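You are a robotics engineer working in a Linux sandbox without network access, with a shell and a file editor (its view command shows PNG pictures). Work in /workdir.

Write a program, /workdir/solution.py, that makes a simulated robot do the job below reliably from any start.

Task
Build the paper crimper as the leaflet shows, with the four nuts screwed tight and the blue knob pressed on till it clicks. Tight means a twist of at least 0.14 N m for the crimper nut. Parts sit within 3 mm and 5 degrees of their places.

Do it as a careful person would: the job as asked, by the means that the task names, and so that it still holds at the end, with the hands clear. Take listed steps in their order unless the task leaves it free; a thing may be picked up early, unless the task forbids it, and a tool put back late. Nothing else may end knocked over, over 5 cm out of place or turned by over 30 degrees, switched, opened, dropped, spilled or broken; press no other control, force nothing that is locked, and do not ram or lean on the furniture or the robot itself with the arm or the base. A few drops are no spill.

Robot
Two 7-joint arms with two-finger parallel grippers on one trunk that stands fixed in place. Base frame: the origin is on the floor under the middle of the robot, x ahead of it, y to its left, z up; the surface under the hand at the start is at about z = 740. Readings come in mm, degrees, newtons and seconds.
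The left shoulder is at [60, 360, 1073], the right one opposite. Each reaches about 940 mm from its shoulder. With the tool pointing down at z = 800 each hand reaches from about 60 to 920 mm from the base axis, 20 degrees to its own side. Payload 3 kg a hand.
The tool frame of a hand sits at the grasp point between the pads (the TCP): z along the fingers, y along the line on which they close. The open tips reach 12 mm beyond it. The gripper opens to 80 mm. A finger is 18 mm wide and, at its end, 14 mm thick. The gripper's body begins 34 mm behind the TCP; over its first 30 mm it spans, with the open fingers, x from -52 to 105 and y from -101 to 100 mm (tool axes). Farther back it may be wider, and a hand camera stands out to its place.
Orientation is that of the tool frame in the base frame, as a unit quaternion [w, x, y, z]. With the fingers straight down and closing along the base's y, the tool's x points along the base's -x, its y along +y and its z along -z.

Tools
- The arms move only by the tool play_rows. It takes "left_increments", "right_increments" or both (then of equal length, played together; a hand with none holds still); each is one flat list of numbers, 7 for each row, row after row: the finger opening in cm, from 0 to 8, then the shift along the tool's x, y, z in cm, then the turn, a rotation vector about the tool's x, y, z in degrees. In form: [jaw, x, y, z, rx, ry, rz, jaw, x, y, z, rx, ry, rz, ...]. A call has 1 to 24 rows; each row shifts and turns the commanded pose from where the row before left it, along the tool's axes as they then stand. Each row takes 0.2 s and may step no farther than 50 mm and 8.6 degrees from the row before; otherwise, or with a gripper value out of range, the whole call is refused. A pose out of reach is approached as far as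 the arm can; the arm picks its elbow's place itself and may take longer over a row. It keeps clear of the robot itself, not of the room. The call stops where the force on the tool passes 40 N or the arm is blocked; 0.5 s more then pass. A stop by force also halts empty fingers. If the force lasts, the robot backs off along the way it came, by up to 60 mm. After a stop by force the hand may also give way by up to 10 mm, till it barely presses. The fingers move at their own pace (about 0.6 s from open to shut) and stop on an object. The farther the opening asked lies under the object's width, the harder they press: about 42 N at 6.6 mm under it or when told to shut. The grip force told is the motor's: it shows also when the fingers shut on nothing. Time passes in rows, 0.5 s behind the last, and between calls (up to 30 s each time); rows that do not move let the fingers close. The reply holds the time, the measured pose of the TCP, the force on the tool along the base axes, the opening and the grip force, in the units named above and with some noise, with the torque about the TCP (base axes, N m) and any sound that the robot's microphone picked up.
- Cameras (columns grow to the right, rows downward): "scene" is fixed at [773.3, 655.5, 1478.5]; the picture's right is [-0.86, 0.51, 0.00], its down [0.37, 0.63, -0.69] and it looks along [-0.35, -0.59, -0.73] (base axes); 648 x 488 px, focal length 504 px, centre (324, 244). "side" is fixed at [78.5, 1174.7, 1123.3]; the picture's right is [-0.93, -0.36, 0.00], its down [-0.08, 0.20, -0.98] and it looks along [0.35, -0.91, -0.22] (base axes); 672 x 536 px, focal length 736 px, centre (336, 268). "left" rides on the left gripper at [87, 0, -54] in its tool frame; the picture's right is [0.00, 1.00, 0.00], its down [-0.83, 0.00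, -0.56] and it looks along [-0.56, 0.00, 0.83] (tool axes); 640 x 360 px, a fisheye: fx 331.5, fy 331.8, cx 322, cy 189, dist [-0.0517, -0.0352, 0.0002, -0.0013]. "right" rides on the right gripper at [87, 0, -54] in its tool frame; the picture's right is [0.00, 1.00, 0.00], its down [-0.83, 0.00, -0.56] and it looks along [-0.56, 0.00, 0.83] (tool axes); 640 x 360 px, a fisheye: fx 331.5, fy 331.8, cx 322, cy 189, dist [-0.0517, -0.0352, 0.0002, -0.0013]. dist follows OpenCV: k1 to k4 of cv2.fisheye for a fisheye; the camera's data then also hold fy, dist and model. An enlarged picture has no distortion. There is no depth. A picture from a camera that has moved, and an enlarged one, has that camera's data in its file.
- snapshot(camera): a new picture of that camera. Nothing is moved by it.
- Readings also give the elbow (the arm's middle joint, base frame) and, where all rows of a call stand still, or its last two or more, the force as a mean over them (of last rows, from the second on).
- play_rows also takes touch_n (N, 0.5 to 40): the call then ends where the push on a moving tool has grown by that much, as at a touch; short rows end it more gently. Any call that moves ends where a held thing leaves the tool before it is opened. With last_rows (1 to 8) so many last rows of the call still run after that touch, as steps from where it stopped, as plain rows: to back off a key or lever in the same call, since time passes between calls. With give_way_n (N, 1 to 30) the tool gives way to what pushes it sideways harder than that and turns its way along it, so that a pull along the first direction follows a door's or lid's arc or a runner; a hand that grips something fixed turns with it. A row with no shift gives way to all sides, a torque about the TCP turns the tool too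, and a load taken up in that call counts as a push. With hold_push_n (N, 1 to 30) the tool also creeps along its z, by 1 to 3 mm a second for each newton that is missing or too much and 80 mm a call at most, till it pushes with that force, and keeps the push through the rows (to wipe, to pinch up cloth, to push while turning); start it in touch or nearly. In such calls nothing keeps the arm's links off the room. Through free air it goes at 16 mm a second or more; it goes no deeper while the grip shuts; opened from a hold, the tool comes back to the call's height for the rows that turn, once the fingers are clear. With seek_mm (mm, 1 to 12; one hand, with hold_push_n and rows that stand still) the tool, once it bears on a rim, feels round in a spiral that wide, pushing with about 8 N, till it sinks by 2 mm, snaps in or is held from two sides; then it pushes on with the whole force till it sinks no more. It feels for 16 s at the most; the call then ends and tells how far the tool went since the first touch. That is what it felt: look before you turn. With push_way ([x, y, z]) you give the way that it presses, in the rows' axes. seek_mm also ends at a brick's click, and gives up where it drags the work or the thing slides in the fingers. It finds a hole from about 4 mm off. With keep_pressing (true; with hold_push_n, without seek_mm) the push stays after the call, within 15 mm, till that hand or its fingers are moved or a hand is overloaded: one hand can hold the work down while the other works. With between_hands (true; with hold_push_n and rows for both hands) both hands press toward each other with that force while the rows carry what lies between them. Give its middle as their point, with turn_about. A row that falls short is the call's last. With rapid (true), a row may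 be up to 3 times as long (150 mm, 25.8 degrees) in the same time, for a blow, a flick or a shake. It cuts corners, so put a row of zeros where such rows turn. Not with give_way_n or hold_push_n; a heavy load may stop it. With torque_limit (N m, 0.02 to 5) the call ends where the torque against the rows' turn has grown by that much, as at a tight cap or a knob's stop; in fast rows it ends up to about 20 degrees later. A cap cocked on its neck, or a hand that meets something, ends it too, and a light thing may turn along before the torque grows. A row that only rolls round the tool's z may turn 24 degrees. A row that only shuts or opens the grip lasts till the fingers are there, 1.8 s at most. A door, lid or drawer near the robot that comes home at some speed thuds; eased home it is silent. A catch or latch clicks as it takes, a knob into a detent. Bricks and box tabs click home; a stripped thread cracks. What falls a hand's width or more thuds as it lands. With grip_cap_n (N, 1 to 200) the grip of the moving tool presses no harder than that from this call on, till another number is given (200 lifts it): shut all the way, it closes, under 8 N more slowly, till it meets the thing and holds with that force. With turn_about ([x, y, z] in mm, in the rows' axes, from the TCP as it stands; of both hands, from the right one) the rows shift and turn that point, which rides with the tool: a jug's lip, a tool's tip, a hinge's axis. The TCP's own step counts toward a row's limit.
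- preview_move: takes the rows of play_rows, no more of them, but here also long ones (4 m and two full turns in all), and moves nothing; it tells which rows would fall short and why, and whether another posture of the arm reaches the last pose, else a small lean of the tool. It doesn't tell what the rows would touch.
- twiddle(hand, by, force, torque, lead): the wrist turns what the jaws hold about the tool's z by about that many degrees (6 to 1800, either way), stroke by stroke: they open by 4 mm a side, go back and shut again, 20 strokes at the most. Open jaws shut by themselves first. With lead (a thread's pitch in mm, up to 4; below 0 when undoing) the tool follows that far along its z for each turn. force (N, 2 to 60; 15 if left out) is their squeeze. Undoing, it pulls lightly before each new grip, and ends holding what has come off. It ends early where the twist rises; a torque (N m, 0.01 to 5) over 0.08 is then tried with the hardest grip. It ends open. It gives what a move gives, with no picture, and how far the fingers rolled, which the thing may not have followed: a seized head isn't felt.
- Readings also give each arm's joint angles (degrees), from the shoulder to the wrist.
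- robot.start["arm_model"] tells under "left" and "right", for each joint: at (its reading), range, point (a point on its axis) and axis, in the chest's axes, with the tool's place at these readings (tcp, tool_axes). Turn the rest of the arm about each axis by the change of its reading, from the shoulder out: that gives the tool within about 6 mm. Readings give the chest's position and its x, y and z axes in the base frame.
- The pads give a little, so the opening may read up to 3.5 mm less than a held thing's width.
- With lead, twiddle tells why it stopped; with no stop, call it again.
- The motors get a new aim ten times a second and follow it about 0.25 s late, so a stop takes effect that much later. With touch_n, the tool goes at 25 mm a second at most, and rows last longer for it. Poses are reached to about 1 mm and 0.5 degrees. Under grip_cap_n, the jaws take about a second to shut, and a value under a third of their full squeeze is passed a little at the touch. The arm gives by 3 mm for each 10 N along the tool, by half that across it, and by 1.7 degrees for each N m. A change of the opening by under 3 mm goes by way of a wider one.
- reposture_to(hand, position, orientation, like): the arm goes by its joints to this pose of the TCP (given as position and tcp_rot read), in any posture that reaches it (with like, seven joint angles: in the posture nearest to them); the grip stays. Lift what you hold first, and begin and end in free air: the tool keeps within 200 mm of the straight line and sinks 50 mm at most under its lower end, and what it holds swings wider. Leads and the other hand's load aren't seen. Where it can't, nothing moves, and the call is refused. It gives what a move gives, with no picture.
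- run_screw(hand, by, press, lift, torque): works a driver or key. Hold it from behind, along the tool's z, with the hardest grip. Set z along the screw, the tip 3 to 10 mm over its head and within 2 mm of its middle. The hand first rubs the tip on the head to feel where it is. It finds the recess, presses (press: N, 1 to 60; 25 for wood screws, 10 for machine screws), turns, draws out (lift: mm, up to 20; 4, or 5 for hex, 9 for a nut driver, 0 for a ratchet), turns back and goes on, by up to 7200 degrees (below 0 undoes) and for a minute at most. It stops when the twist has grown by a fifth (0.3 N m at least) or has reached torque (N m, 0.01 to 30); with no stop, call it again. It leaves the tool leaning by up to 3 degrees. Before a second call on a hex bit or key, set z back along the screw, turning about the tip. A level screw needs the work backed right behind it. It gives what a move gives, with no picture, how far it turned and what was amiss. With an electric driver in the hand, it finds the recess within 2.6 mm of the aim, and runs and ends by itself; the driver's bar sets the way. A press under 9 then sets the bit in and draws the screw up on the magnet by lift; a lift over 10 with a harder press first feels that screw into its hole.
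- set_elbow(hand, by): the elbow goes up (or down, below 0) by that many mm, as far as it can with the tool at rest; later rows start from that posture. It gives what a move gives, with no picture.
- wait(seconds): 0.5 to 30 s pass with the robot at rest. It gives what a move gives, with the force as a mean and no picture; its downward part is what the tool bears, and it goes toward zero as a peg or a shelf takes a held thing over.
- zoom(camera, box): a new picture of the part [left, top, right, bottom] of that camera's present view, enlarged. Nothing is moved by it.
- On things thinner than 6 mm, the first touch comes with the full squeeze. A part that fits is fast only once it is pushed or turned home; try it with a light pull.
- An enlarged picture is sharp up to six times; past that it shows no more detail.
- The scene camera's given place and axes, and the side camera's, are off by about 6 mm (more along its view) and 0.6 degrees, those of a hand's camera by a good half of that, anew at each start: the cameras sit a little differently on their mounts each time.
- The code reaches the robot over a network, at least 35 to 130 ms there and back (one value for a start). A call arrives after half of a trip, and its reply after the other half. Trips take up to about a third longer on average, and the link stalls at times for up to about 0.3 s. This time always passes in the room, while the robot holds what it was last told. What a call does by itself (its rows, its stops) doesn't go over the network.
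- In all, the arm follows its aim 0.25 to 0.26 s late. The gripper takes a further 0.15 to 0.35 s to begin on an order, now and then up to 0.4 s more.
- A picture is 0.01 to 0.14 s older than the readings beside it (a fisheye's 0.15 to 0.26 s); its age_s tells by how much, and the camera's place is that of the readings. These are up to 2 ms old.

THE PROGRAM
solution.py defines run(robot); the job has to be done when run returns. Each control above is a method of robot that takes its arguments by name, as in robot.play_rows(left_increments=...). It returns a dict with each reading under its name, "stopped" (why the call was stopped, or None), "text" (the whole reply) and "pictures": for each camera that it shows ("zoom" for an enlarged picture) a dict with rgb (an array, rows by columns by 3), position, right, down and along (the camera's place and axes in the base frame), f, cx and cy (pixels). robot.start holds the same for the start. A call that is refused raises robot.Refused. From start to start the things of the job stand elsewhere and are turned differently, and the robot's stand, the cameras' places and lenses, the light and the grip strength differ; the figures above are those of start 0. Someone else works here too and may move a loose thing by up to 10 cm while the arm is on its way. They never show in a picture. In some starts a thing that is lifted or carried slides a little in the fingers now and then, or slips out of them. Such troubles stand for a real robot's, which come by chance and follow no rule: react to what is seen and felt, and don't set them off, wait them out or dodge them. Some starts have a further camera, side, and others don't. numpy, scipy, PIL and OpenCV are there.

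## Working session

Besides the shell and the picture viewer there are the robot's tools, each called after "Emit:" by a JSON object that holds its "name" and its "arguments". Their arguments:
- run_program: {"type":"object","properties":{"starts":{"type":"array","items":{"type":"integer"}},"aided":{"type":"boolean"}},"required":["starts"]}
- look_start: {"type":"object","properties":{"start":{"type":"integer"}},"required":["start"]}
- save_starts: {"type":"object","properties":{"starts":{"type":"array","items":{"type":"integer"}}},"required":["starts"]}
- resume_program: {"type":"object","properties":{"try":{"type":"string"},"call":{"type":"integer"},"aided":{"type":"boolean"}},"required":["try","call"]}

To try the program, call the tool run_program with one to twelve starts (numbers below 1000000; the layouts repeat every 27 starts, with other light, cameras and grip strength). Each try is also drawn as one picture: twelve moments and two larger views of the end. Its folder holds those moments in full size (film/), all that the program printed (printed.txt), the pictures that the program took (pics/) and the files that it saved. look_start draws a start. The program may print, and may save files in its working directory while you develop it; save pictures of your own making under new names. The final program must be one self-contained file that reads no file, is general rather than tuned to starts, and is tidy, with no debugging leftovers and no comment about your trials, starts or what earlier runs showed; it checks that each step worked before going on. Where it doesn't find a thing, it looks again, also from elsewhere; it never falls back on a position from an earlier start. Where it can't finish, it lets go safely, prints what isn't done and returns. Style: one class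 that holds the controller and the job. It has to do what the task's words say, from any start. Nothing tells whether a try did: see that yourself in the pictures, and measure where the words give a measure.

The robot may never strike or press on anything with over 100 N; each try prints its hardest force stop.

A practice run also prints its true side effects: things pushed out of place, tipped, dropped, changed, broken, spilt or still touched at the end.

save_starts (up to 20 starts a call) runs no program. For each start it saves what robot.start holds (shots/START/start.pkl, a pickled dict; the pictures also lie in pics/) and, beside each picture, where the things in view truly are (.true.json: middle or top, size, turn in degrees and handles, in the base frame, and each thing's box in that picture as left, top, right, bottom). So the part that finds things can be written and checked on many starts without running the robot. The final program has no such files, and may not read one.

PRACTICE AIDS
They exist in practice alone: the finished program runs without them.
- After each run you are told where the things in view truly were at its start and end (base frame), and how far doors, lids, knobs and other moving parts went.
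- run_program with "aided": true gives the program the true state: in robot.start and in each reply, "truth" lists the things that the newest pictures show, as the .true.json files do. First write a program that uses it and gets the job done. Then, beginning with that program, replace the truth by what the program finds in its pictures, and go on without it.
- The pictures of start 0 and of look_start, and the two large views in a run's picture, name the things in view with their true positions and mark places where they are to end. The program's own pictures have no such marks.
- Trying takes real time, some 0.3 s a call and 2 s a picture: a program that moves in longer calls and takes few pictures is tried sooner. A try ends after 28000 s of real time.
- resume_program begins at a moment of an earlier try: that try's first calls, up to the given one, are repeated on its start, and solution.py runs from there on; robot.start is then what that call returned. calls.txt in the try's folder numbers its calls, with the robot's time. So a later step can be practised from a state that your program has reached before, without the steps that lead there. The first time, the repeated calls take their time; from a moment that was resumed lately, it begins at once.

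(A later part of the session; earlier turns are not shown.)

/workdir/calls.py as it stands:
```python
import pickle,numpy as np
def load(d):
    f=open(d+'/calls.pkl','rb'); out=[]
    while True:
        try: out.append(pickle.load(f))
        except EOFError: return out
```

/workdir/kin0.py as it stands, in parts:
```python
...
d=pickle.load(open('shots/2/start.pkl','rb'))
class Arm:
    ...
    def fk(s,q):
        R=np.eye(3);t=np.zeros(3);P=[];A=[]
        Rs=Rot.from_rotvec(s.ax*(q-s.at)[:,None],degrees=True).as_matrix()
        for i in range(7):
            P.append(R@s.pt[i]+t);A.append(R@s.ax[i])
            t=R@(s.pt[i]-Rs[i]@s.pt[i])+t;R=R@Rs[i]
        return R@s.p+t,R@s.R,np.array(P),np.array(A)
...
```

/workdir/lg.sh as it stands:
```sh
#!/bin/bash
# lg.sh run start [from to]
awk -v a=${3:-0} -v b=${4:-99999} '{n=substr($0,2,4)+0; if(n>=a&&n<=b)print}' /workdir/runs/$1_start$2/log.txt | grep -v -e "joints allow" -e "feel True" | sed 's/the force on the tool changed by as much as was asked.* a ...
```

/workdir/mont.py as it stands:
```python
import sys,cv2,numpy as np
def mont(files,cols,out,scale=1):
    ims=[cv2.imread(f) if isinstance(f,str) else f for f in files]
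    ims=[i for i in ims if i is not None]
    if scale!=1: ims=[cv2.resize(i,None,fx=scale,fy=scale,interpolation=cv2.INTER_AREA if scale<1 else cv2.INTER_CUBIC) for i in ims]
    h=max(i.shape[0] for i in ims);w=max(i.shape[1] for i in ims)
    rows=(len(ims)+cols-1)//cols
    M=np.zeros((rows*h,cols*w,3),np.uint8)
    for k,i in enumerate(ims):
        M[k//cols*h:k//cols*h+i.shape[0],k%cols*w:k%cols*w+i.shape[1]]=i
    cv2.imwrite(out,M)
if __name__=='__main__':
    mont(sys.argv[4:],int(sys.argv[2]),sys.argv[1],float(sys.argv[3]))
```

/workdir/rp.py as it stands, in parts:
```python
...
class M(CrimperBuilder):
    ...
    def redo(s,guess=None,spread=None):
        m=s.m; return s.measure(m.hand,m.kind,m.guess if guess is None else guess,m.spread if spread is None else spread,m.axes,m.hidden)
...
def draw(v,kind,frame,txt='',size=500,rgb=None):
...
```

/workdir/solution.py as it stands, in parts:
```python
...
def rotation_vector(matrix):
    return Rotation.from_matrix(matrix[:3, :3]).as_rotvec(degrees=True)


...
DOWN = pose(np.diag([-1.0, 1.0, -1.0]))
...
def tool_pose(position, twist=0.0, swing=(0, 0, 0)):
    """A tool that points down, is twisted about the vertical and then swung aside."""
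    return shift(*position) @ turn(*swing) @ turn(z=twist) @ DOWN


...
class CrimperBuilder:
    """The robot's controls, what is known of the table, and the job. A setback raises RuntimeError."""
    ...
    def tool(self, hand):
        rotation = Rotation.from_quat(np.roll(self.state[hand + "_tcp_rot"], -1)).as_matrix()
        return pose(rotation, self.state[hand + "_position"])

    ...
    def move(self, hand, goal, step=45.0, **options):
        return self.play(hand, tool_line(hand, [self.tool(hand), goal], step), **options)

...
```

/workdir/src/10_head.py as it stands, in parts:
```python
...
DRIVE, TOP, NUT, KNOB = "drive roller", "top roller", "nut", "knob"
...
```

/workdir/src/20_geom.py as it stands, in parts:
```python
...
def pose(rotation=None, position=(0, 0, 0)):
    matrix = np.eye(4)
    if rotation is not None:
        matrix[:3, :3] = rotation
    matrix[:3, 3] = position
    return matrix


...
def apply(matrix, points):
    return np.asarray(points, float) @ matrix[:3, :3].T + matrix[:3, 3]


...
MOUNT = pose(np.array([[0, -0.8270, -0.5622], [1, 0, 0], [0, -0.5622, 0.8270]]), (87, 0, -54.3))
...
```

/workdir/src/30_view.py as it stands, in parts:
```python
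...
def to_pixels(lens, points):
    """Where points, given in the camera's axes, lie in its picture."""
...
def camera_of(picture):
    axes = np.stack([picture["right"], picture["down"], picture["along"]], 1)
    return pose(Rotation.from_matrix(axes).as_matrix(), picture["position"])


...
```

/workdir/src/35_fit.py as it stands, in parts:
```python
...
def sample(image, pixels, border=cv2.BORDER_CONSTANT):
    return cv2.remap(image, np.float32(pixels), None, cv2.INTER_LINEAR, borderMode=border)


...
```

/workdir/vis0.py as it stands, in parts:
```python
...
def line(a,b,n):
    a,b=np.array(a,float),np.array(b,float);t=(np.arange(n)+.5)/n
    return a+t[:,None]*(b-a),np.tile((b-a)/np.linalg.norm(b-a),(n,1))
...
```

```bash
cd /workdir && python - <<'E'
from kin0 import *
from calls import load
a=Arm(d['arm_model']['right'],np.array(d['chest position']))
for q4 in (6,10,20,30,40,60,90,120,150,160,165,170,174):
    p,R,P,A=a.fk(np.array([0,0,0,q4,0,50,0.])); print(q4,round(np.linalg.norm(P[4]-P[0])),end='; ')
print(); print('W in tool',R.T@(P[4]-p), P[2]-P[0],P[3]-P[0],P[4]-P[3],A[4])
for dd in ('runs/016_start15','runs/016_start18'):
  C=load(dd); print(dd)
  for n,name,k,r in C:
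    for h in ('left','right'):
        q=np.array(r[h+'_joint angles'])
        if h+'_increments' in k and len(k[h+'_increments'])>21 and (abs(q[2])>22 or q[3]>160 or r['stopped'] and 'block' in r['stopped']):
            print(n,h,len(k[h+'_increments'])//7,np.array(r[h+'_position']),'q',q,'el',np.array(r[h+'_elbow']),(r['stopped'] or '')[:60])
E
grep SETBACK runs/016_start1*/log.txt
```

```text
6 708; 10 712; 20 718; 30 719; 40 715; 60 690; 90 614; 120 496; 150 347; 160 292; 165 264; 170 235; 174 213; 
W in tool [  88.    0. -207.] [ -0.  -0. 316.] [ 82.   0. 316.] [ 122.    0. -373.] [ 0. -0. -1.]
runs/016_start15
31 left 4 [ 367.  -68. 1006.] q [ 25.   1.  29. 128.  -1.  52.  10.] el [ 113.  289. 1386.] 
40 left 12 [409. -61. 952.] q [ 32.  13.  26. 122. -36.  58.  35.] el [ 164.  254. 1363.] 
44 left 7 [478.   7. 950.] q [  5.  14.  30. 123.  23.  53. -26.] el [ 200.  306. 1364.] 
49 left 12 [442. -27. 962.] q [ 11.   9.  34. 127.  -7.  46. -65.] el [ 163.  291. 1377.] 
54 left 11 [435. -19. 944.] q [ 16.   5.  29. 138.  -6.  26.   4.] el [ 144.  290. 1383.] 
102 left 17 [598. 324. 830.] q [ -22.   25.   24.  128.  -20.   31. -112.] el [ 257.  401. 1326.] 
111 left 20 [446.  32. 883.] q [ 12.  12.  28. 136. -11.  34.  48.] el [ 187.  294. 1366.] 
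119 left 15 [446.  33. 868.] q [ 13.  14.  26. 136. -12.  31.  49.] el [ 199.  290. 1361.] stopped in row 3 (left hand): the force on the tool changed 
122 left 5 [446.  32. 883.] q [ 12.  12.  27. 136. -10.  33.  48.] el [ 189.  294. 1368.] 
151 left 8 [ 302.  148. 1058.] q [ -4. -31.  34. 144.  25.  88.  15.] el [ -42.  308. 1378.] 
154 left 4 [ 470.  149. 1059.] q [-14. -18.  39. 135.  13.  60.  17.] el [  38.  301. 1396.] 
158 left 7 [249.  63. 917.] q [  8. -28.  57. 162.  37.  41.  31.] el [ -58.  309. 1373.] 
194 right 5 [ 316. -234.  933.] q [ 49. -39. -30. 174. -27.  44.  45.] el [   1. -494. 1367.] 
runs/016_start18
9 right 5 [ 400. -480. 1019.] q [  4. -32. -24. 156. -15.  55.  -8.] el [ -41. -401. 1383.] 
30 left 4 [ 426.  -75. 1005.] q [ 23.   8.  28. 119.  -5.  53.  12.] el [ 156.  280. 1377.] 
42 left 7 [530.   4. 953.] q [  3.  20.  30. 114.  18.  54. -21.] el [ 232.  312. 1343.] 
46 left 12 [497. -34. 962.] q [  9.  17.  35. 117. -12.  50. -61.] el [ 210.  290. 1355.] 
50 left 11 [488. -25. 944.] q [ 17.  11.  25. 130.  -9.  28.   7.] el [ 179.  285. 1367.] 
84 right 11 [ 404. -481. 1019.] q [  4. -31. -24. 155. -15.  55.  -8.] el [ -35. -400. 1383.] 
107 left 11 [500.  48. 881.] q [ -2.  20.  26. 134.  91.  46.  32.] el [ 239.  330. 1347.] 
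115 left 17 [499.  42. 840.] q [  0.  26.  25. 132.  93.  42.  28.] el [ 268.  325. 1323.] stopped in row 9 (left hand): the force on the tool changed 
116 left 11 [499.  44. 801.] q [  1.  32.  24. 129.  95.  41.  22.] el [ 292.  322. 1301.] stopped in row 11 (left hand): the force on the tool changed
118 left 6 [499.  45. 876.] q [ -1.  20.  26. 134.  91.  44.  33.] el [ 238.  325. 1345.] 
123 left 19 [382.  87. 915.] q [ 10.  -6.  31. 152.   6.  34.  36.] el [  88.  311. 1399.] 
144 right 24 [499. -91. 902.] q [ 62.  11. -30. 134.   9.  37.  24.] el [ 160. -263. 1372.] 
153 right 15 [498. -91. 818.] q [ 56.  23. -22. 134.  20.  27.  17.] el [ 193. -219. 1337.] 
155 right 5 [496. -93. 887.] q [ 62.  13. -30. 135.  12.  34.  23.] el [ 164. -256. 1363.] 
160 right 4 [ 438. -212.  930.] q [ 55. -12. -35. 154. -12.  36.  30.] el [ 100. -389. 1395.] 
180 right 12 [ 387. -263.  825.] q [ 78.   2. -59. 166.   7.  13. -78.] el [ 139. -325. 1388.] 
185 right 6 [ 388. -266.  788.] q [  61.   14.  -33.  161.   48.   10. -108.] el [ 172. -256. 1364.] 
186 right 5 [ 388. -266.  771.] q [  54.   18.  -24.  159.   57.    9. -116.] el [ 188. -241. 1352.] 
190 right 9 [493. -30. 880.] q [ 82.  23. -44. 127.  26.  39. -71.] el [ 143. -190. 1341.] 
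199 right 20 [498. -30. 790.] q [ 73.  35. -33. 124.  39.  30. -80.] el [ 172. -146. 1291.] stopped in row 20 (right hand): the force on the tool change
201 right 6 [499. -31. 874.] q [ 81.  24. -43. 127.  28.  38. -72.] el [ 147. -187. 1334.] 
205 right 12 [ 400. -476. 1022.] q [ 32. -45. -49. 154. -36.  64.  11.] el [ -67. -510. 1334.] 
219 right 20 [596.  10. 831.] q [ 67.  42. -32. 105.  10.  39. -96.] el [ 202. -131. 1262.] 
223 right 6 [599.  16. 794.] q [ 65.  47. -30. 102.  10.  37. -95.] el [ 216. -123. 1237.] 
224 right 5 [600.  13. 778.] q [ 64.  48. -29. 101.  11.  35. -96.] el [ 221. -121. 1229.] 
228 right 23 [500. -92. 890.] q [ 82.  28. -55. 122.  34.  61.   5.] el [ 155. -181. 1332.] 
236 right 15 [502. -92. 837.] q [ 78.  35. -50. 122.  41.  57.   1.] el [ 170. -154. 1304.] stopped in row 13 (right hand): the force on the tool change
237 right 5 [502. -92. 821.] q [ 77.  36. -48. 121.  42.  56.   0.] el [ 174. -147. 1294.] 
239 right 5 [502. -91. 888.] q [ 82.  28. -55. 122.  35.  60.   5.] el [ 153. -177. 1329.] 
243 right 10 [ 429. -358.  980.] q [ 55. -36. -55. 153. -34.  59.  26.] el [  28. -519. 1357.] stopped in row 9 (right hand): the arm was blocked; the comm
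runs/016_start15/log.txt:[ 198  241.4] SETBACK the right hand was stopped on its way: stopped in row 2 (right hand): the arm was blocked (forearm on something outside); the commanded pose is now the measured one
runs/016_start18/log.txt:[ 243  291.1] SETBACK the right hand was stopped on its way: stopped in row 9 (right hand): the arm was blocked; the commanded pose is now the measured one
```

```bash
cd /workdir && cat > armsim.py <<'E'
import numpy as np,pickle
from scipy.spatial.transform import Rotation as Rot
from kin0 import Arm
def step(a,q,p,R,W=np.ones(7),pull=0,q0=None):
    for it in range(30):
        p0,R0,P,A=a.fk(q)
        e=np.r_[(p-p0)/1000,Rot.from_matrix(R@R0.T).as_rotvec()*.3]
        if np.linalg.norm(e)<2e-5: break
        J=np.vstack([np.cross(A,p0-P).T/1000,A.T*.3]); w=W.copy()
        for _ in range(3):
            Jp=(J*w).T@np.linalg.inv((J*w)@J.T+1e-5*np.eye(6)); dq=np.degrees(Jp@e)
            over=(q+dq>a.lim[:,1])&(q>=a.lim[:,1]-1e-6)|(q+dq<a.lim[:,0])&(q<=a.lim[:,0]+1e-6)
            if not over.any(): break
            w[over]=0
        if pull and it==0: dq+=(np.eye(7)-Jp@J)@(pull*(q0-q))
        q=np.clip(q+dq*min(1,8/abs(dq).max()),*a.lim.T)
    return q,np.linalg.norm(e)
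def roll(a,q,rows,**k):
    p,R,_,_=a.fk(q)
    for r in np.reshape(rows,(-1,7)):
        p=p+R@r[1:4]*10; R=R@Rot.from_rotvec(r[4:],degrees=True).as_matrix()
        q,e=step(a,q,p,R,**k)
    return q
if __name__=='__main__':
    from calls import load
    d=pickle.load(open('shots/18/start.pkl','rb'))
    C=load('runs/016_start18'); h='right'; a=Arm(d['arm_model'][h],np.array(d['chest position']))
    last=np.array(d[h+'_joint angles'])
    for n,name,k,r in C:
        q=np.array(r[h+'_joint angles'])
        if h+'_increments' in k and len(k[h+'_increments'])>50 and not r['stopped']:
            print(n,'from',last,'real',q-last,'err',roll(a,last,k[h+'_increments'])-q)
        last=q
E
python armsim.py
```

```text
55 from [  4. -32. -24. 156. -15.  55.  -8.] real [ 33.  34.  32. -29.  14.  -4.  17.] err [ 1. -0. -1. -0.  0.  0. -0.]
64 from [ 28.   2.   0. 126.  -0.  52.  -9.] real [  2.   6.   7.  -1.  -1.  -5. -60.] err [ 1.  0. -1.  0. -0. -0. -0.]
69 from [ 30.   8.   8. 126.  -1.  47. -69.] real [-3.  5. -9. -4. 32.  9. 38.] err [-3. -0.  4.  0. -1. -1.  1.]
77 from [ 50.  13.  -1. 121. -30.  55.  31.] real [ -8.  -5.  -4.   5.  31. -10.  39.] err [ 1.  0. -1. -1.  0.  1. -0.]
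81 from [ 42.   8.  -6. 126.   1.  46.  69.] real [ -5.  -3.   5.  11.  -1. -20. -70.] err [ 1. -0. -1.  0.  0. -0.  0.]
84 from [ 37.   5.  -0. 137.   0.  26.   0.] real [-32. -36. -24.  18. -15.  29.  -8.] err [-1. -1.  1.  1.  0.  0. -0.]
134 from [  4. -31. -24. 155. -15.  55.  -8.] real [  50.   60.   25.  -38.   14.  -21. -108.] err [ 2.  0. -2. -0.  1.  0. -1.]
144 from [  55.   28.    1.  118.   -0.   34. -116.] real [  7. -17. -31.  16.   9.   3. 140.] err [ 0.  0. -0.  0.  0. -0.  0.]
153 from [ 60.  15. -28. 135.  13.  33.  22.] real [-4.  8.  6. -1.  7. -6. -6.] err [ 1.  0. -1. -0.  0. -0. -0.]
180 from [ 50. -26. -30. 165. -20.  39.  37.] real [  28.   28.  -29.    1.   27.  -26. -116.] err [ 4. -1. -5.  0. -3.  0.  2.]
190 from [ 82.  -0. -66. 166.  -2.  14. -72.] real [ -0.  24.  22. -39.  28.  24.   2.] err [ 2.  1. -2. -1.  2.  1. -1.]
205 from [ 81.  23. -44. 127.  27.  39. -71.] real [-50. -68.  -5.  27. -63.  26.  82.] err [ 1. -0. -1. -0. -1.  0. -0.]
219 from [ 32. -45. -49. 154. -36.  64.  10.] real [  35.   87.   16.  -49.   46.  -26. -107.] err [ 1.  1. -1. -1.  1.  1. -0.]
228 from [ 66.  42. -32. 103.  10.  40. -96.] real [ 16. -14. -23.  19.  25.  21. 101.] err [-0. -0.  0.  0.  0. -0.  0.]
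```

```bash
cd /workdir && cat src/[1-8]*.py > solution.py && cat >> solution.py <<'E'

def run(robot):
    np.set_printoptions(precision=1, suppress=True, linewidth=200)
    b = CrimperBuilder(robot); h = "right"
    def show(tag):
        s = b.state
        print(tag, s["t"], np.array(s[h + "_position"]), rotation_vector(b.tool(h) @ inv(DOWN)), "q", np.array(s[h + "_joint angles"]), "el", np.array(s[h + "_elbow"]), s["stopped"], [l for l in s["text"].split("\n") if l and not l.startswith(("t:", "left", "right_", "chest", "right joints"))])
    def up(by=200):
        b.state = robot.set_elbow(hand=h, by=by); show("set_elbow")
    b.move("left", tool_pose((400, 480, 1020)))
    for p, tw, sw in (((480, -100, 1000), 0, 0), ((480, -100, 1000), 170, 0), ((400, -280, 960), 170, 0), ((400, -280, 960), -60, 0), ((480, -100, 1000), 90, 60), ((450, -300, 1050), 0, 0)):
        b.move(h, tool_pose(p, tw, (sw, 0, 0))); show("move"); up()
    up(); up(20); up(-30); up()
    b.move(h, tool_pose((480, -100, 1000), 170)); show("move")
    s = b.state
    q = np.array(s[h + "_joint angles"]); like = q.copy(); like[0] += like[2]; like[2] = like[4] = 0
    b.state = robot.reposture_to(hand=h, position=s[h + "_position"], orientation=s[h + "_tcp_rot"], like=like.tolist()); show("reposture")
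    b.move(h, tool_pose((350, -280, 1000), 90)); show("move"); up()
    b.move(h, tool_pose((350, -280, 900), 90)); show("move"); up()
    print(b.state["text"])
E
```

```text
(no output)
```

Emit:
{"name": "run_program", "arguments": {"starts": [22], "aided": true}}

```text
start 22: the program ran to its end; ended at 51 s after 25 calls; force stops 0; side effects: none; picture: runs/017_start22/film.png
truly, at the start (base frame, mm): lower bearing middle [410.0, 61.0, 761.0], turned -34.0 degrees; lower bearing middle [499.0, 246.0, 760.0], turned -2.0 degrees; drive roller middle [388.0, -378.0, 768.0], turned -177.0 degrees; middle bearing middle [390.0, -99.0, 762.0], turned -154.0 degrees; middle bearing middle [591.0, 293.0, 753.0], turned 31.0 degrees; top roller middle [458.0, -365.0, 768.0], turned -179.0 degrees; bearing cap middle [652.0, 116.0, 757.0], turned -66.0 degrees; bearing cap middle [584.0, 16.0, 757.0], turned -111.0 degrees; crimper nut middle [456.0, 278.0, 747.0], turned 78.0 degrees; crimper nut middle [357.0, -16.0, 756.0], turned 138.0 degrees; crimper nut middle [612.0, -83.0, 756.0], turned 120.0 degrees; crimper nut middle [340.0, 167.0, 756.0], turned 9.0 degrees; winding knob middle [608.0, -278.0, 764.0], turned -44.0 degrees; crimper base middle [498.0, -130.0, 798.0], turned -90.0 degrees; paper crimper board middle [498.0, -130.0, 755.0], turned -90.0 degrees; paper crimper leaflet middle [758.0, -130.0, 873.0], turned -90.0 degrees
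truly, at the end (base frame, mm): lower bearing middle [410.0, 61.0, 761.0], turned -34.0 degrees; lower bearing middle [499.0, 246.0, 760.0], turned -2.0 degrees; drive roller middle [388.0, -378.0, 768.0], turned -177.0 degrees; middle bearing middle [390.0, -99.0, 762.0], turned -154.0 degrees; middle bearing middle [591.0, 293.0, 753.0], turned 31.0 degrees; top roller middle [458.0, -365.0, 768.0], turned -179.0 degrees; bearing cap middle [652.0, 116.0, 757.0], turned -66.0 degrees; bearing cap middle [584.0, 16.0, 757.0], turned -111.0 degrees; crimper nut middle [456.0, 278.0, 747.0], turned 78.0 degrees; crimper nut middle [357.0, -16.0, 756.0], turned 138.0 degrees; crimper nut middle [612.0, -83.0, 756.0], turned 120.0 degrees; crimper nut middle [340.0, 167.0, 756.0], turned 9.0 degrees; winding knob middle [608.0, -278.0, 764.0], turned -44.0 degrees; crimper base middle [498.0, -130.0, 798.0], turned -90.0 degrees; paper crimper board middle [498.0, -130.0, 755.0], turned -90.0 degrees; paper crimper leaflet middle [758.0, -130.0, 873.0], turned -90.0 degrees
.9  57.4  11.8] el [   1.  -387.1 1394.2] None ['right hand out of reach, approached as far as the arm can: row 1']
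set_elbow 34.8 [ 447.7 -301.1 1048.4] [-0.1  0.   0. ] q [ 16.2 -26.   -7.2 148.5  -3.9  57.4  11.8] el [   1.  -387.1 1394.2] None ['right hand out of reach, approached as far as the arm can: row 1']
set_elbow 35.7 [ 447.7 -301.1 1048.5] [-0.1  0.   0. ] q [ 16.2 -26.   -7.2 148.5  -3.9  57.4  11.8] el [   1.  -387.1 1394.2] None []
set_elbow 37.3 [ 447.9 -301.1 1048.3] [-0.2  0.   0. ] q [ 55.4 -35.6 -43.7 147.2 -27.   63.   30.7] el [  30.6 -503.6 1365.4] None []
set_elbow 38.7 [ 447.6 -300.9 1048.3] [-0.1  0.   0. ] q [ 31.1 -27.7 -21.5 148.3 -11.6  58.3  18.1] el [   5.2 -426.6 1389.8] None ['right hand out of reach, approached as far as the arm can: row 1']
move 43.7 [ 482.4  -99.  1001.1] [ -0.2   0.5 169.9] q [  66.1   -4.3  -34.1  133.8   -3.5   49.9 -135.6] el [ 122.4 -338.2 1395.1] None []
reposture 45.5 [ 482.5  -99.  1000.7] [ -0.2   0.5 169.7] q [  35.4   -3.5   -3.6  133.9   -0.6   49.8 -137.5] el [ 114.8 -327.3 1392.3] None []
move 48.4 [ 350.2 -280.4 1000.4] [ 0.   0.3 90.2] q [ 13.5 -41.2   2.1 167.    1.5  54.4 -76.1] el [ -81.2 -393.4 1362.1] None []
set_elbow 49.3 [ 350.4 -280.2 1000.5] [-0.1  0.3 90.3] q [ 13.6 -41.2   2.1 167.    1.5  54.4 -76.1] el [ -81.2 -393.4 1362.1] None ['right hand out of reach, approached as far as the arm can: row 1']
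move 50.4 [ 349.7 -278.2  898.7] [ 0.3 -0.4 89.8] q [ 14.3 -23.9   1.8 173.6   2.2  30.2 -75.7] el [   9.1 -371.9 1394.1] None []
set_elbow 51.3 [ 349.7 -277.7  898.6] [ 0.3 -0.4 89.8] q [ 14.4 -23.8   1.9 173.6   2.3  30.1 -75.7] el [  11.2 -369.2 1393.1] None ['right hand out of reach, approached as far as the arm can: row 1']
t: 51.3
left_position: [398.2, 480.4, 1018.6]
left_tcp_rot: [0.0, -0.001, 1.0, 0.0]
left_force: [-0.2, 0.3, 0.4]
left_wrist_torque: [0.0, -0.04, -0.01]
left_finger_gap: 79.7
left_grasp_force: 0.1
left_joint angles: [-1.6, -31.5, -18.1, 156.3, -11.5, 54.4, -10.4]
left_elbow: [-38.5, 383.2, 1381.7]
right_position: [349.7, -277.7, 898.6]
right_tcp_rot: [0.003, -0.706, 0.708, 0.002]
right_force: [-0.2, -0.4, -0.6]
right_wrist_torque: [0.02, -0.02, 0.01]
right_finger_gap: 80.1
right_grasp_force: 0.1
right_joint angles: [14.4, -23.8, 1.9, 173.6, 2.3, 30.1, -75.7]
right_elbow: [11.2, -369.2, 1393.1]
right hand out of reach, approached as far as the arm can: row 1
chest position: [-0.1, 0.0, 1073.1]
chest axes: [[1.0, 0.0, 0.0], [0.0, 1.0, 0.0], [0.0, 0.0, 1.0]]
```

```bash
cd /workdir && head -14 runs/017_start22/printed.txt | cut -c1-150
```

```text
move 3.7 [481.  -99.9 999. ] [-0.1  0.   0.1] q [ 13.6  -3.9  18.  134.4   1.5  49.4  30.5] el [ 112.2 -323.  1394.1] None []
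set_elbow 4.5 [ 481. -100.  999.] [0. 0. 0.] q [ 13.6  -3.9  18.  134.4   1.6  49.3  30.5] el [ 112.2 -323.  1394.1] None ['right hand out of reach, a
move 9.5 [ 480.  -100.1 1000.9] [  0.    0.3 170.4] q [  19.8   -4.1   11.9  134.4    0.9   49.7 -139.2] el [ 108.6 -323.6 1398.1] None []
set_elbow 10.4 [ 480.1  -99.9 1000.8] [  0.    0.3 170.1] q [  19.8   -4.    11.9  134.3    0.9   49.8 -138.9] el [ 108.6 -323.6 1398.1] None ['right 
move 11.9 [ 399.6 -280.3  956.7] [ -0.3  -0.3 170.2] q [  13.3  -24.8   -0.2  163.     0.2   41.5 -157.2] el [   4.4 -373.2 1395.6] None []
set_elbow 12.8 [ 400.1 -280.   957. ] [ -0.2  -0.2 170.1] q [  13.2  -24.7    0.   162.8    0.1   41.8 -156.9] el [   4.1 -374.1 1395.3] None ['right 
move 19.7 [ 400.6 -279.9  961.3] [  0.   -0.1 -60.6] q [-27.  -33.2  44.2 161.   30.6  48.3  51.2] el [ -24.7 -251.5 1370.6] None []
set_elbow 21.4 [ 400.2 -280.1  962.2] [  0.   -0.1 -60.3] q [  8.2 -25.5   5.6 162.4   3.4  42.9  71.1] el [  -0.3 -362.6 1392.1] None ['right hand ou
move 27.9 [ 480.4  -99.7 1000.6] [ 46.9 -47.   80.7] q [  61.3   -5.6  -43.5  143.8   79.3   53.6 -132. ] el [ 121.5 -363.2 1394.3] None []
set_elbow 28.8 [ 480.4 -100.  1000.8] [ 47.1 -46.9  80.6] q [  61.3   -5.7  -43.5  143.8   79.3   53.6 -131.8] el [ 122.2 -360.2 1391.8] None ['right 
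move 33.1 [ 447.9 -301.4 1048.5] [-0.1  0.  -0.2] q [ 16.1 -26.   -7.2 148.5  -3.9  57.4  11.9] el [   1.  -387.1 1394.2] None []
set_elbow 34.0 [ 447.6 -301.1 1048.5] [-0.1  0.   0. ] q [ 16.2 -26.   -7.2 148.5  -3.9  57.4  11.8] el [   1.  -387.1 1394.2] None ['right hand out o
set_elbow 34.8 [ 447.7 -301.1 1048.4] [-0.1  0.   0. ] q [ 16.2 -26.   -7.2 148.5  -3.9  57.4  11.8] el [   1.  -387.1 1394.2] None ['right hand out o
set_elbow 35.7 [ 447.7 -301.1 1048.5] [-0.1  0.   0. ] q [ 16.2 -26.   -7.2 148.5  -3.9  57.4  11.8] el [   1.  -387.1 1394.2] None []
```

```bash
cd /workdir && awk '{n=substr($0,2,4)+0; if(n>=728)print}' runs/015_start1/log.txt | grep -v "text play_rows stops so far" | sed 's/the force on the tool changed by as m.* at \[/touch at [/; s/  */ /g' | cut -c1-200; echo;  awk '{n=substr($0,2,4)+0; if(n>=770)print}' runs/015_start6/log.txt | grep -v "text play_rows stops so far" | sed 's/the force on the tool changed by as m.* at \[/touch at [/; s/  */ /g' | cut -c1-200
```

```text
[ 729 1489.5] measure right knob sc 0.74 d [ 0.8 -1.4 -0. ] r [ 0.4 1.6 -0.2] -> [433.4 178.1 765.6] head -0.2 lean 0.6 | err [ 0.4 -1.9 1.6] tyaw 0.0 ttilt 0
[ 731 1493.1] feel True off [ 1. -2.7 0.6] rot [-0. 0. 0.1] F [-0.9 -0.2 0. ]
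[ 732 1494.7] feel True off [-0.6 -0.2 -1.2] rot [-0.1 0.1 0.1] F [-0.9 -1. 0.5]
[ 735 1498.0] picked gap 40.0
[ 739 1506.6] measure right base sc 0.57 d [-0.4 -0.4 -0.1] r [-0. 0. 0.1] -> [547.6 19.8 749. ] head -0.7 lean 0.0 | err [-0.4 -0.2 0. ] tyaw -91.0 ttilt 0
[ 740 1506.6] measure right knob sc 0.58 d [0.2 0.6 0. ] r [-1.8 0. -0.9] -> [ 543.9 -107.8 883.1] head 178.2 lean 88.5 | err [-0.1 -0.8 1.1] tyaw 177.0 ttilt 90
[ 741 1509.1] stopped: stopped in row 4 (right hand): the force on the tool passed its limit at [ 545.7 -115.4 790.3] F [-0.7 -0.8 -0.2]
[ 743 1517.8] stopped: stopped in row 14 (left hand): touch at [550.1 104.7 796.8] F [0. 0.1 0. ]
[ 744 1518.8] stopped: stopped in row 1 (right hand): touch at [ 545.2 -115.6 789.9] F [ 0. -0.9 1.4]
[ 744 1518.8] feel False off [-0.6 -3.3 2.1] rot [-0.2 0.1 0.2] F [ 0. -0.9 1.4]
[ 750 1523.1] measure right base sc 0.52 d [-0. -0. -0.] r [-0. 0. -0.] -> [547.6 19.8 749.1] head -0.7 lean 0.0 | err [-0.4 -0.2 0.1] tyaw -91.0 ttilt 0
[ 751 1523.1] measure right knob sc 0.67 d [ 0.1 0.3 -0.4] r [ 0.6 -0. -0.4] -> [ 547.8 -104. 879.5] head 178.9 lean 90.5 | err [-0.2 -1. 1.5] tyaw 179.0 ttilt 92
[ 754 1529.7] stopped: stopped in row 13 (left hand): touch at [550.1 104.8 795.5] F [ 0.5 -1.4 -0.2]
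[ 755 1531.2] stopped: stopped in row 2 (right hand): touch at [ 546.4 -112.4 788.9] F [-0.6 0.3 0.2]
[ 755 1531.2] feel False off [0.8 0.2 0.6] rot [ 0. 0.3 -0. ] F [-0.6 0.3 0.2]
[ 756 1534.5] stopped: stopped in row 3 (right hand): it sank and bears again, or is held fro at [545.7 -88.4 788.8] F [ 0.3 -0.2 0.2]
[ 756 1534.5] text play_rows the right tool went since the first touch: [0.0, 2.1, 0.6] | heard: snap | stops so far: 1, the hardest at 40 N
[ 756 1534.5] let_go gap 40.0 part [546.2 -79.5 787.5] head 179.5 lean 89.4 | err [ 0.2 -0.5 0.5] tyaw 179.0 ttilt 90
[ 760 1539.0] STEP confirm knob cpu 103 wall 3426
[ 762 1541.0] measure right knob sc 0.73 d [0.2 2.3 0.4] r [-0.6 0.2 -0.2] -> [546.6 -79.9 787.5] head -0.8 lean 89.4 | err [0.6 0.1 0.5] tyaw 179.0 ttilt 90
[ 762 1541.0] height_in -0.8
[ 762 1541.0] STEP withdraw cpu 103 wall 3431

[ 770 1892.5] measure right knob sc 0.68 d [ 0.4 -1.9 -0.8] r [ 0.3 1.5 -0.1] -> [ 485.3 -252.2 765.2] head 9.3 lean 0.7 | err [-0.7 -1.2 1.2] tyaw 99.0 ttilt 0
[ 772 1896.0] feel True off [ 0.3 -0.1 0.5] rot [-0.1 0. 0.4] F [ 0.2 -0.7 -0.1]
[ 773 1897.6] feel True off [ 0.1 -0.3 -0.3] rot [-0.3 -0. -0.1] F [-0.9 -1. 1. ]
[ 776 1901.3] picked gap 39.8
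[ 780 1908.9] measure right base sc 0.44 d [0.1 0. 0.2] r [0. 0. 0.2] -> [ 595. -175.2 748.9] head -2.2 lean 0.0 | err [ 0. 0.8 -0.1] tyaw -92.0 ttilt 0
[ 781 1908.9] measure right knob sc 0.61 d [ 0.5 0.3 -0.5] r [-0.8 0. -0.8] -> [ 589.5 -302.7 880.7] head 177.3 lean 88.9 | err [-0.5 -0.7 0.7] tyaw -3.0 ttilt 90
[ 782 1911.2] stopped: stopped in row 4 (right hand): the force on the tool passed its limit at [ 587.9 -312.2 790.2] F [ 0. -0.2 -0.1]
[ 784 1920.2] stopped: stopped in row 14 (left hand): touch at [597.5 -91.3 795.8] F [-1.1 0.6 -0.2]
[ 785 1921.2] feel True off [-0.1 0.4 0.6] rot [-0.1 0.6 -0.2] F [-0.3 -0.1 3. ]
[ 786 1922.3] stopped: stopped in row 1 (right hand): touch at [ 589.6 -305.8 789.3] F [-0.1 -0.3 0.4]
[ 786 1922.3] feel False off [ 0.4 -0.9 0.9] rot [-0.1 0.3 0.5] F [-0.1 -0.3 0.4]
[ 791 1925.9] measure right base sc 0.48 d [-0.2 0. 0.2] r [ 0. 0. -0.] -> [ 594.8 -175.2 748.9] head -2.3 lean 0.0 | err [-0.2 0.8 -0.1] tyaw -92.0 ttilt 0
[ 792 1925.9] measure right knob sc 0.69 d [ 0.2 0.2 -0.4] r [ 0.6 0. -0.4] -> [ 588. -305. 877.4] head 177.5 lean 90.9 | err [0. 0. 0.4] tyaw 1.0 ttilt 92
[ 795 1932.7] stopped: stopped in row 14 (left hand): touch at [598.8 -91.3 795.8] F [-0.7 0. 0. ]
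[ 796 1933.9] stopped: stopped in row 1 (right hand): touch at [ 588.6 -308.7 789.6] F [0. 0.2 1.7]
[ 796 1933.9] feel False off [-0. -0.7 0.6] rot [0. 0.3 0. ] F [0. 0.2 1.7]
[ 797 1938.2] stopped: stopped in row 3 (right hand): it sank and bears again, or is held fro at [ 590.9 -284.8 789.5] F [0.3 0.2 1.2]
[ 797 1938.2] text play_rows the right tool went since the first touch: [2.3, 13.8, 0.2] | heard: snap | stops so far: 1, the hardest at 40 N
[ 797 1938.2] let_go gap 39.7 part [ 592.3 -275.4 787.3] head 177.7 lean 89.8 | err [ 0.3 -0.4 0.3] tyaw -2.0 ttilt 90
[ 801 1943.0] STEP confirm knob cpu 109 wall 4909
[ 803 1944.5] measure right knob sc 0.69 d [1.3 1.4 0.5] r [-0.4 0.3 0. ] -> [ 592. -275.8 787.3] head -2.3 lean 89.6 | err [0. 0.2 0.3] tyaw -2.0 ttilt 90
[ 803 1944.5] height_in 0.1
[ 803 1944.5] STEP withdraw cpu 109 wall 4914
```

```bash
cd /workdir && ./lg.sh 015 8 310 356 | cut -c1-180; echo; ./lg.sh 015 12 300 316 | cut -c1-180; echo; ./lg.sh 015 8 245 257
```

```text
[ 315 351.6] picked gap 25.1
[ 319 355.6] measure right base sc 0.69 d [-0. 0. 0.1] r [-0. 0. -0.1] -> [647.9 -30.1 748.8] head -0.0 lean 0.0 | err [-0.1 -0.1 -0.2] tyaw -90.0 ttilt 0
[ 320 355.6] measure right top roller sc 0.40 d [ 0.1 -0.2 0.2] r [-0.7 0. 0.2] -> [645.7 -30.7 877.8] head 101.0 lean 90.8 | err [ 0.7 -0.7 1.8] tyaw -160.0 ttilt 90
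[ 321 355.6] measure right top roller sc 0.62 d [ 0. -27.4 2.5] r [ 6.2 -0. 0.1] -> [645.6 -57.9 880. ] head -91.7 lean 84.0 | err [ 0.6 -27.9 4. ] tyaw -160.0 ttilt 90
[ 326 362.9] stopped: stopped in row 9 (right hand): the force on the tool changed by as muc at [647.9 -2.5 832.1] F [ 0.8 0.6 -0.7]
[ 326 362.9] feel False off [ 0.1 -0.2 23.9] rot [ 0.2 -0. -0.1] F [ 0.8 0.6 -0.7]
[ 327 364.1] stopped: stopped in row 4 (right hand): the force on the tool changed by as muc at [648.2 -2.8 828.6] F [ 0.4 0. -1.7]
[ 327 364.1] feel False off [ 0.3 -0.3 20.2] rot [-0.2 0. 0. ] F [ 0.4 0. -1.7]
[ 332 367.6] measure right base sc 0.68 d [ 0. -0. 0.] r [ 0. 0. -0.2] -> [647.9 -30.1 748.7] head -0.3 lean 0.0 | err [-0.1 -0.1 -0.3] tyaw -90.0 ttilt 0
[ 333 367.6] measure right top roller sc 0.59 d [ 0. -0.6 -0.1] r [-0.7 0. -0. ] -> [646.8 -30.1 885.1] head 82.2 lean 90.9 | err [ -0.2 -28.1 6.1] tyaw 166.0 ttilt 90
[ 338 374.2] stopped: stopped in row 10 (right hand): the force on the tool changed by as mu at [648.4 -1.7 827.2] F [ 0.4 -0.4 0.3]
[ 338 374.2] feel False off [ 0.5 -0. 18.6] rot [ 0. -0.3 -0. ] F [ 0.4 -0.4 0.3]
[ 339 375.3] stopped: stopped in row 3 (right hand): the force on the tool changed by as muc at [648.6 -1.7 827.2] F [-0.4 -0.5 0.8]
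[ 339 375.3] feel False off [ 0.2 0. 18.5] rot [ 0. -0. 0.] F [-0.4 -0.5 0.8]
[ 344 378.8] measure right base sc 0.70 d [-0.1 0.1 0. ] r [ 0. -0. 0.1] -> [647.7 -30. 748.7] head -0.2 lean 0.0 | err [-0.3 0. -0.3] tyaw -90.0 ttilt 0
[ 345 378.8] measure right top roller sc 0.58 d [ 0. -0.4 -0.1] r [-0.6 -0. -0.1] -> [648.4 -30.3 885.2] head 69.0 lean 90.8 | err [ 0.4 -28.3 6.2] tyaw -97.0 ttilt 91
[ 350 385.6] stopped: stopped in row 10 (right hand): the force on the tool changed by as mu at [647.3 -1.7 827.9] F [ 0.7 0.3 -1.6]
[ 350 385.6] feel False off [-0.4 -0.6 18.9] rot [-0.1 0. 0. ] F [ 0.7 0.3 -1.6]
[ 351 386.8] stopped: stopped in row 3 (right hand): the force on the tool changed by as muc at [647.9 -1.5 827. ] F [ 0.7 -1.3 0.8]
[ 351 386.8] feel False off [ 0.6 0.2 18. ] rot [ 0.1 -0.1 0. ] F [ 0.7 -1.3 0.8]
[ 355 390.2] SETBACK the top roller does not go into its place
[ 356 390.2] choose right w 26 cost 0.00 pick [ 607.2 -264.7 770.4 89.7 -0.5 0. 0. ] place [543.7 -7.2 779.1 60.6 8.7 -4.8 0. ] SPOT 0.2s

[ 302 355.3] picked gap 25.1
[ 305 358.6] measure right base sc 0.68 d [-0.4 -0.2 0.1] r [-0. -0. -0.] -> [447.9 -30.1 748.9] head 0.1 lean 0.0 | err [-0.1 -0.1 -0.1] tyaw -90.0 ttilt 0
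[ 306 358.6] measure right top roller sc 0.33 d [ 0.1 -0.3 0.5] r [-0.3 -0. 0.2] -> [448. -30.4 879.7] head 119.0 lean 90.6 | err [ 0. -1.4 1.7] tyaw 79.0 ttilt 90
[ 307 358.6] measure right top roller sc 0.59 d [ 0. -27.9 -0.1] r [ 7.1 0. -0. ] -> [447.9 -58. 879.2] head -92.4 lean 83.2 | err [ -0.1 -29. 1.2] tyaw 77.0 ttilt 90
[ 312 365.9] stopped: stopped in row 9 (right hand): the force on the tool changed by as muc at [447. -5. 832.8] F [-0.6 -0.2 -1.8]
[ 312 365.9] feel False off [-0.9 -1. 22.1] rot [ 0. -0.4 -0.1] F [-0.6 -0.2 -1.8]
[ 313 367.3] stopped: stopped in row 4 (right hand): the force on the tool changed by as muc at [448.1 -4.1 827.4] F [ 0.1 0.3 -1.8]
[ 313 367.3] feel False off [ 1.1 0.9 16.7] rot [0.2 0.1 0.2] F [ 0.1 0.3 -1.8]

[ 245 274.9] lying score 0.77 off 5.2
[ 245 274.9] inspect middle bearing [755. 381.] sc 0.99 -> [767.1 386.7 753. ] head 135.4 lean 0.4 | err [ 0.1 -0.3 0. ] tyaw 45.0 ttilt 0
[ 247 274.9] choose left w 16 cost 0.21 pick [764.3 389.3 767.5 -44.6 -10.1 -10.8 0. ] place [643.9 -91.9 814.5 0.2 0. -15. 0. ] seat 0.1s
[ 251 280.0] measure left middle bearing sc 0.76 d [-0.2 0. -0.1] r [-0.3 0.1 -0.1] -> [766.9 386.7 752.9] head 135.3 lean 0.2 | err [-0.1 -0.3 -0.1] tyaw 45.0 ttilt 0
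[ 257 288.4] stopped: stopped in row 1 (left hand): the held thing left the tool; the comman at [765.3 388.1 822.7] F [0.4 0.7 0.2]
[ 257 288.4] SETBACK the middle bearing is not held as it should be
[ 257 288.4] STEP add_part middle bearing cpu 48 wall 514
```

```bash
cd /workdir && grep -h "choose" runs/015_start1/log.txt | tail -1; grep -h "choose" runs/015_start6/log.txt | tail -1; python - <<'E'
from rp import *
ims=[]
for f in ('runs/015_start8/m0320.pkl','runs/015_start8/m0321.pkl','runs/015_start7/m0292.pkl','runs/015_start12/m0306.pkl'):
    m=M(f); r=m.redo(); ims.append(draw(r.view,m.m.kind,r.frame,f'{f[-17:]} {r.score:.2f}',size=760))
mont(ims,2,'v/a.jpg')
E
```

```text
[ 725 1483.6]  choose right w 40 cost 0.45 pick [432.5 178.4 774.9 105.5  29.1   6.1  -0. ] place [546.4 -89.5 787.9 -82.   60.3  -9.8   0. ] seat 0.1s
[ 766 1883.5]  choose right w 40 cost 0.48 pick [ 484.5 -251.4  775.1   84.9   30.1   -4.7    0. ] place [ 590.  -284.9  787.7  -83.8   60.   -11.6    0. ] seat 0.1s
```

View /workdir/v/a.jpg

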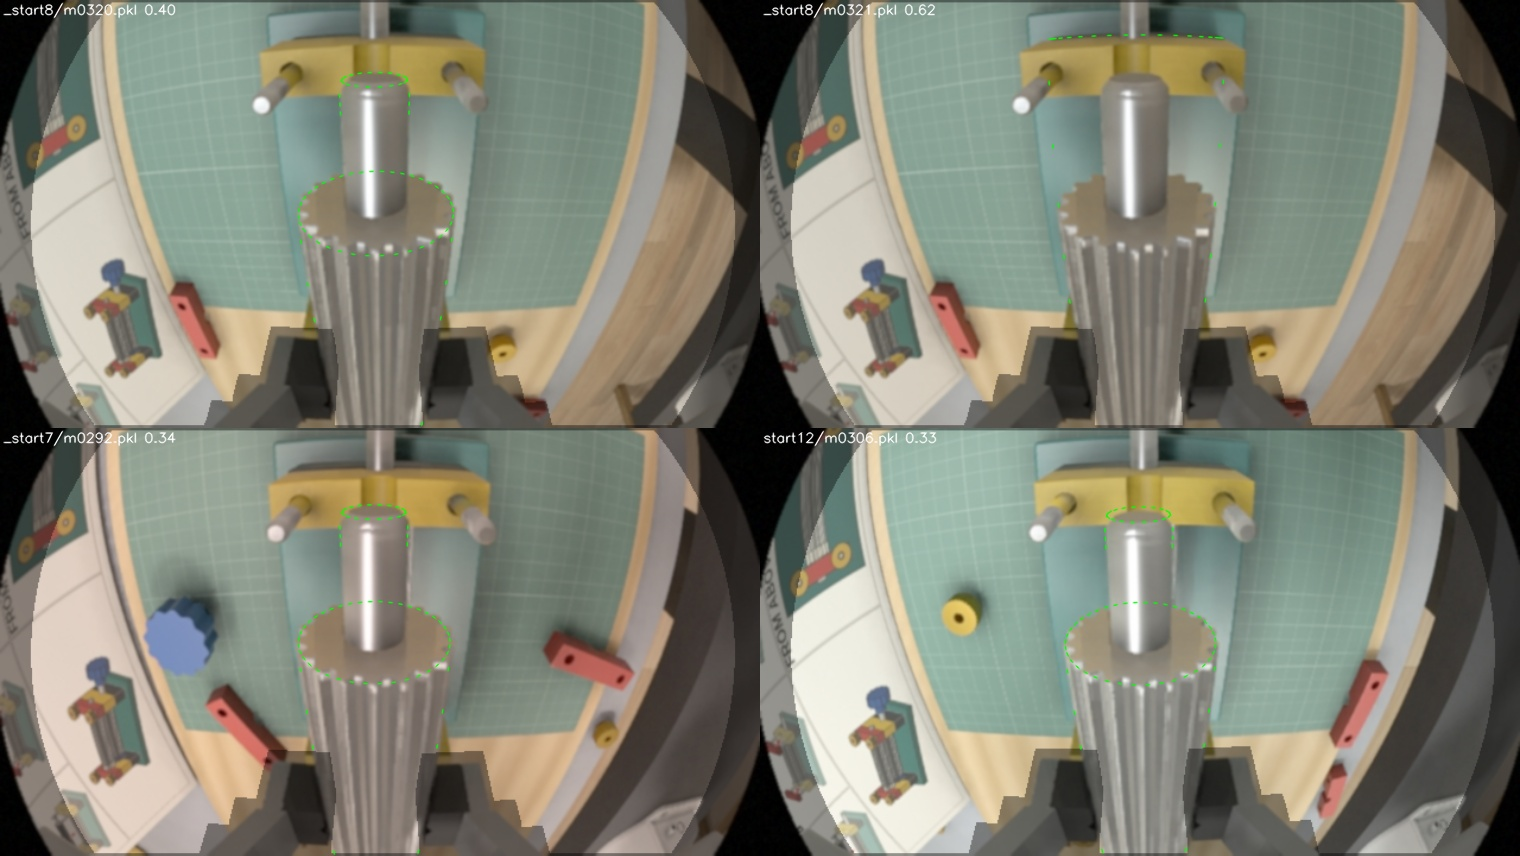

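```bash
cd /workdir && cat > t_stand.py <<'E'
from rp import *
d='runs/015_start1'
ims=[]
fs=sorted(glob.glob(d+'/i*.pkl'))
for f in fs:
    I=pickle.load(open(f,'rb'))
    if I['kind']!=TOP: continue
    for sh in I['shots']:
        pic=dict(sh['pic'],rgb=cv2.imdecode(sh['png'],1))
        if 'dist' not in pic: continue
        cam=pose((camera_of(pic)@inv(MOUNT))[:3,:3],sh['tool'][:3,3])@sh['mount']
        for z in (749,770):
            G=np.stack(np.meshgrid(np.arange(20,-150,-.4),np.arange(-140,-350,-.4),z,indexing='ij'),-1)[:,:,0]+(548,20,0)
            im=sample(pic['rgb'],to_pixels(pic,apply(inv(cam),G)))[:,:,::-1].copy()
            for y in range(-340,-140,20):
                c=int((-140-y)/.4); cv2.line(im,(c,0),(c,8),(0,0,255)); cv2.putText(im,str(y),(c-16,20),0,.35,(0,0,255))
            for x in range(-140,20,20):
                r=int((20-x)/.4); cv2.line(im,(0,r),(8,r),(0,0,255)); cv2.putText(im,str(x),(10,r+4),0,.35,(0,0,255))
            ims.append(im)
        print(cam[:3,3]-(548,20,0))
mont(ims,2,'v/a.jpg')
E
python t_stand.py
```

```text
[-148.1 -275.4  987.7]
[-145.8 -180.7  990.5]
```

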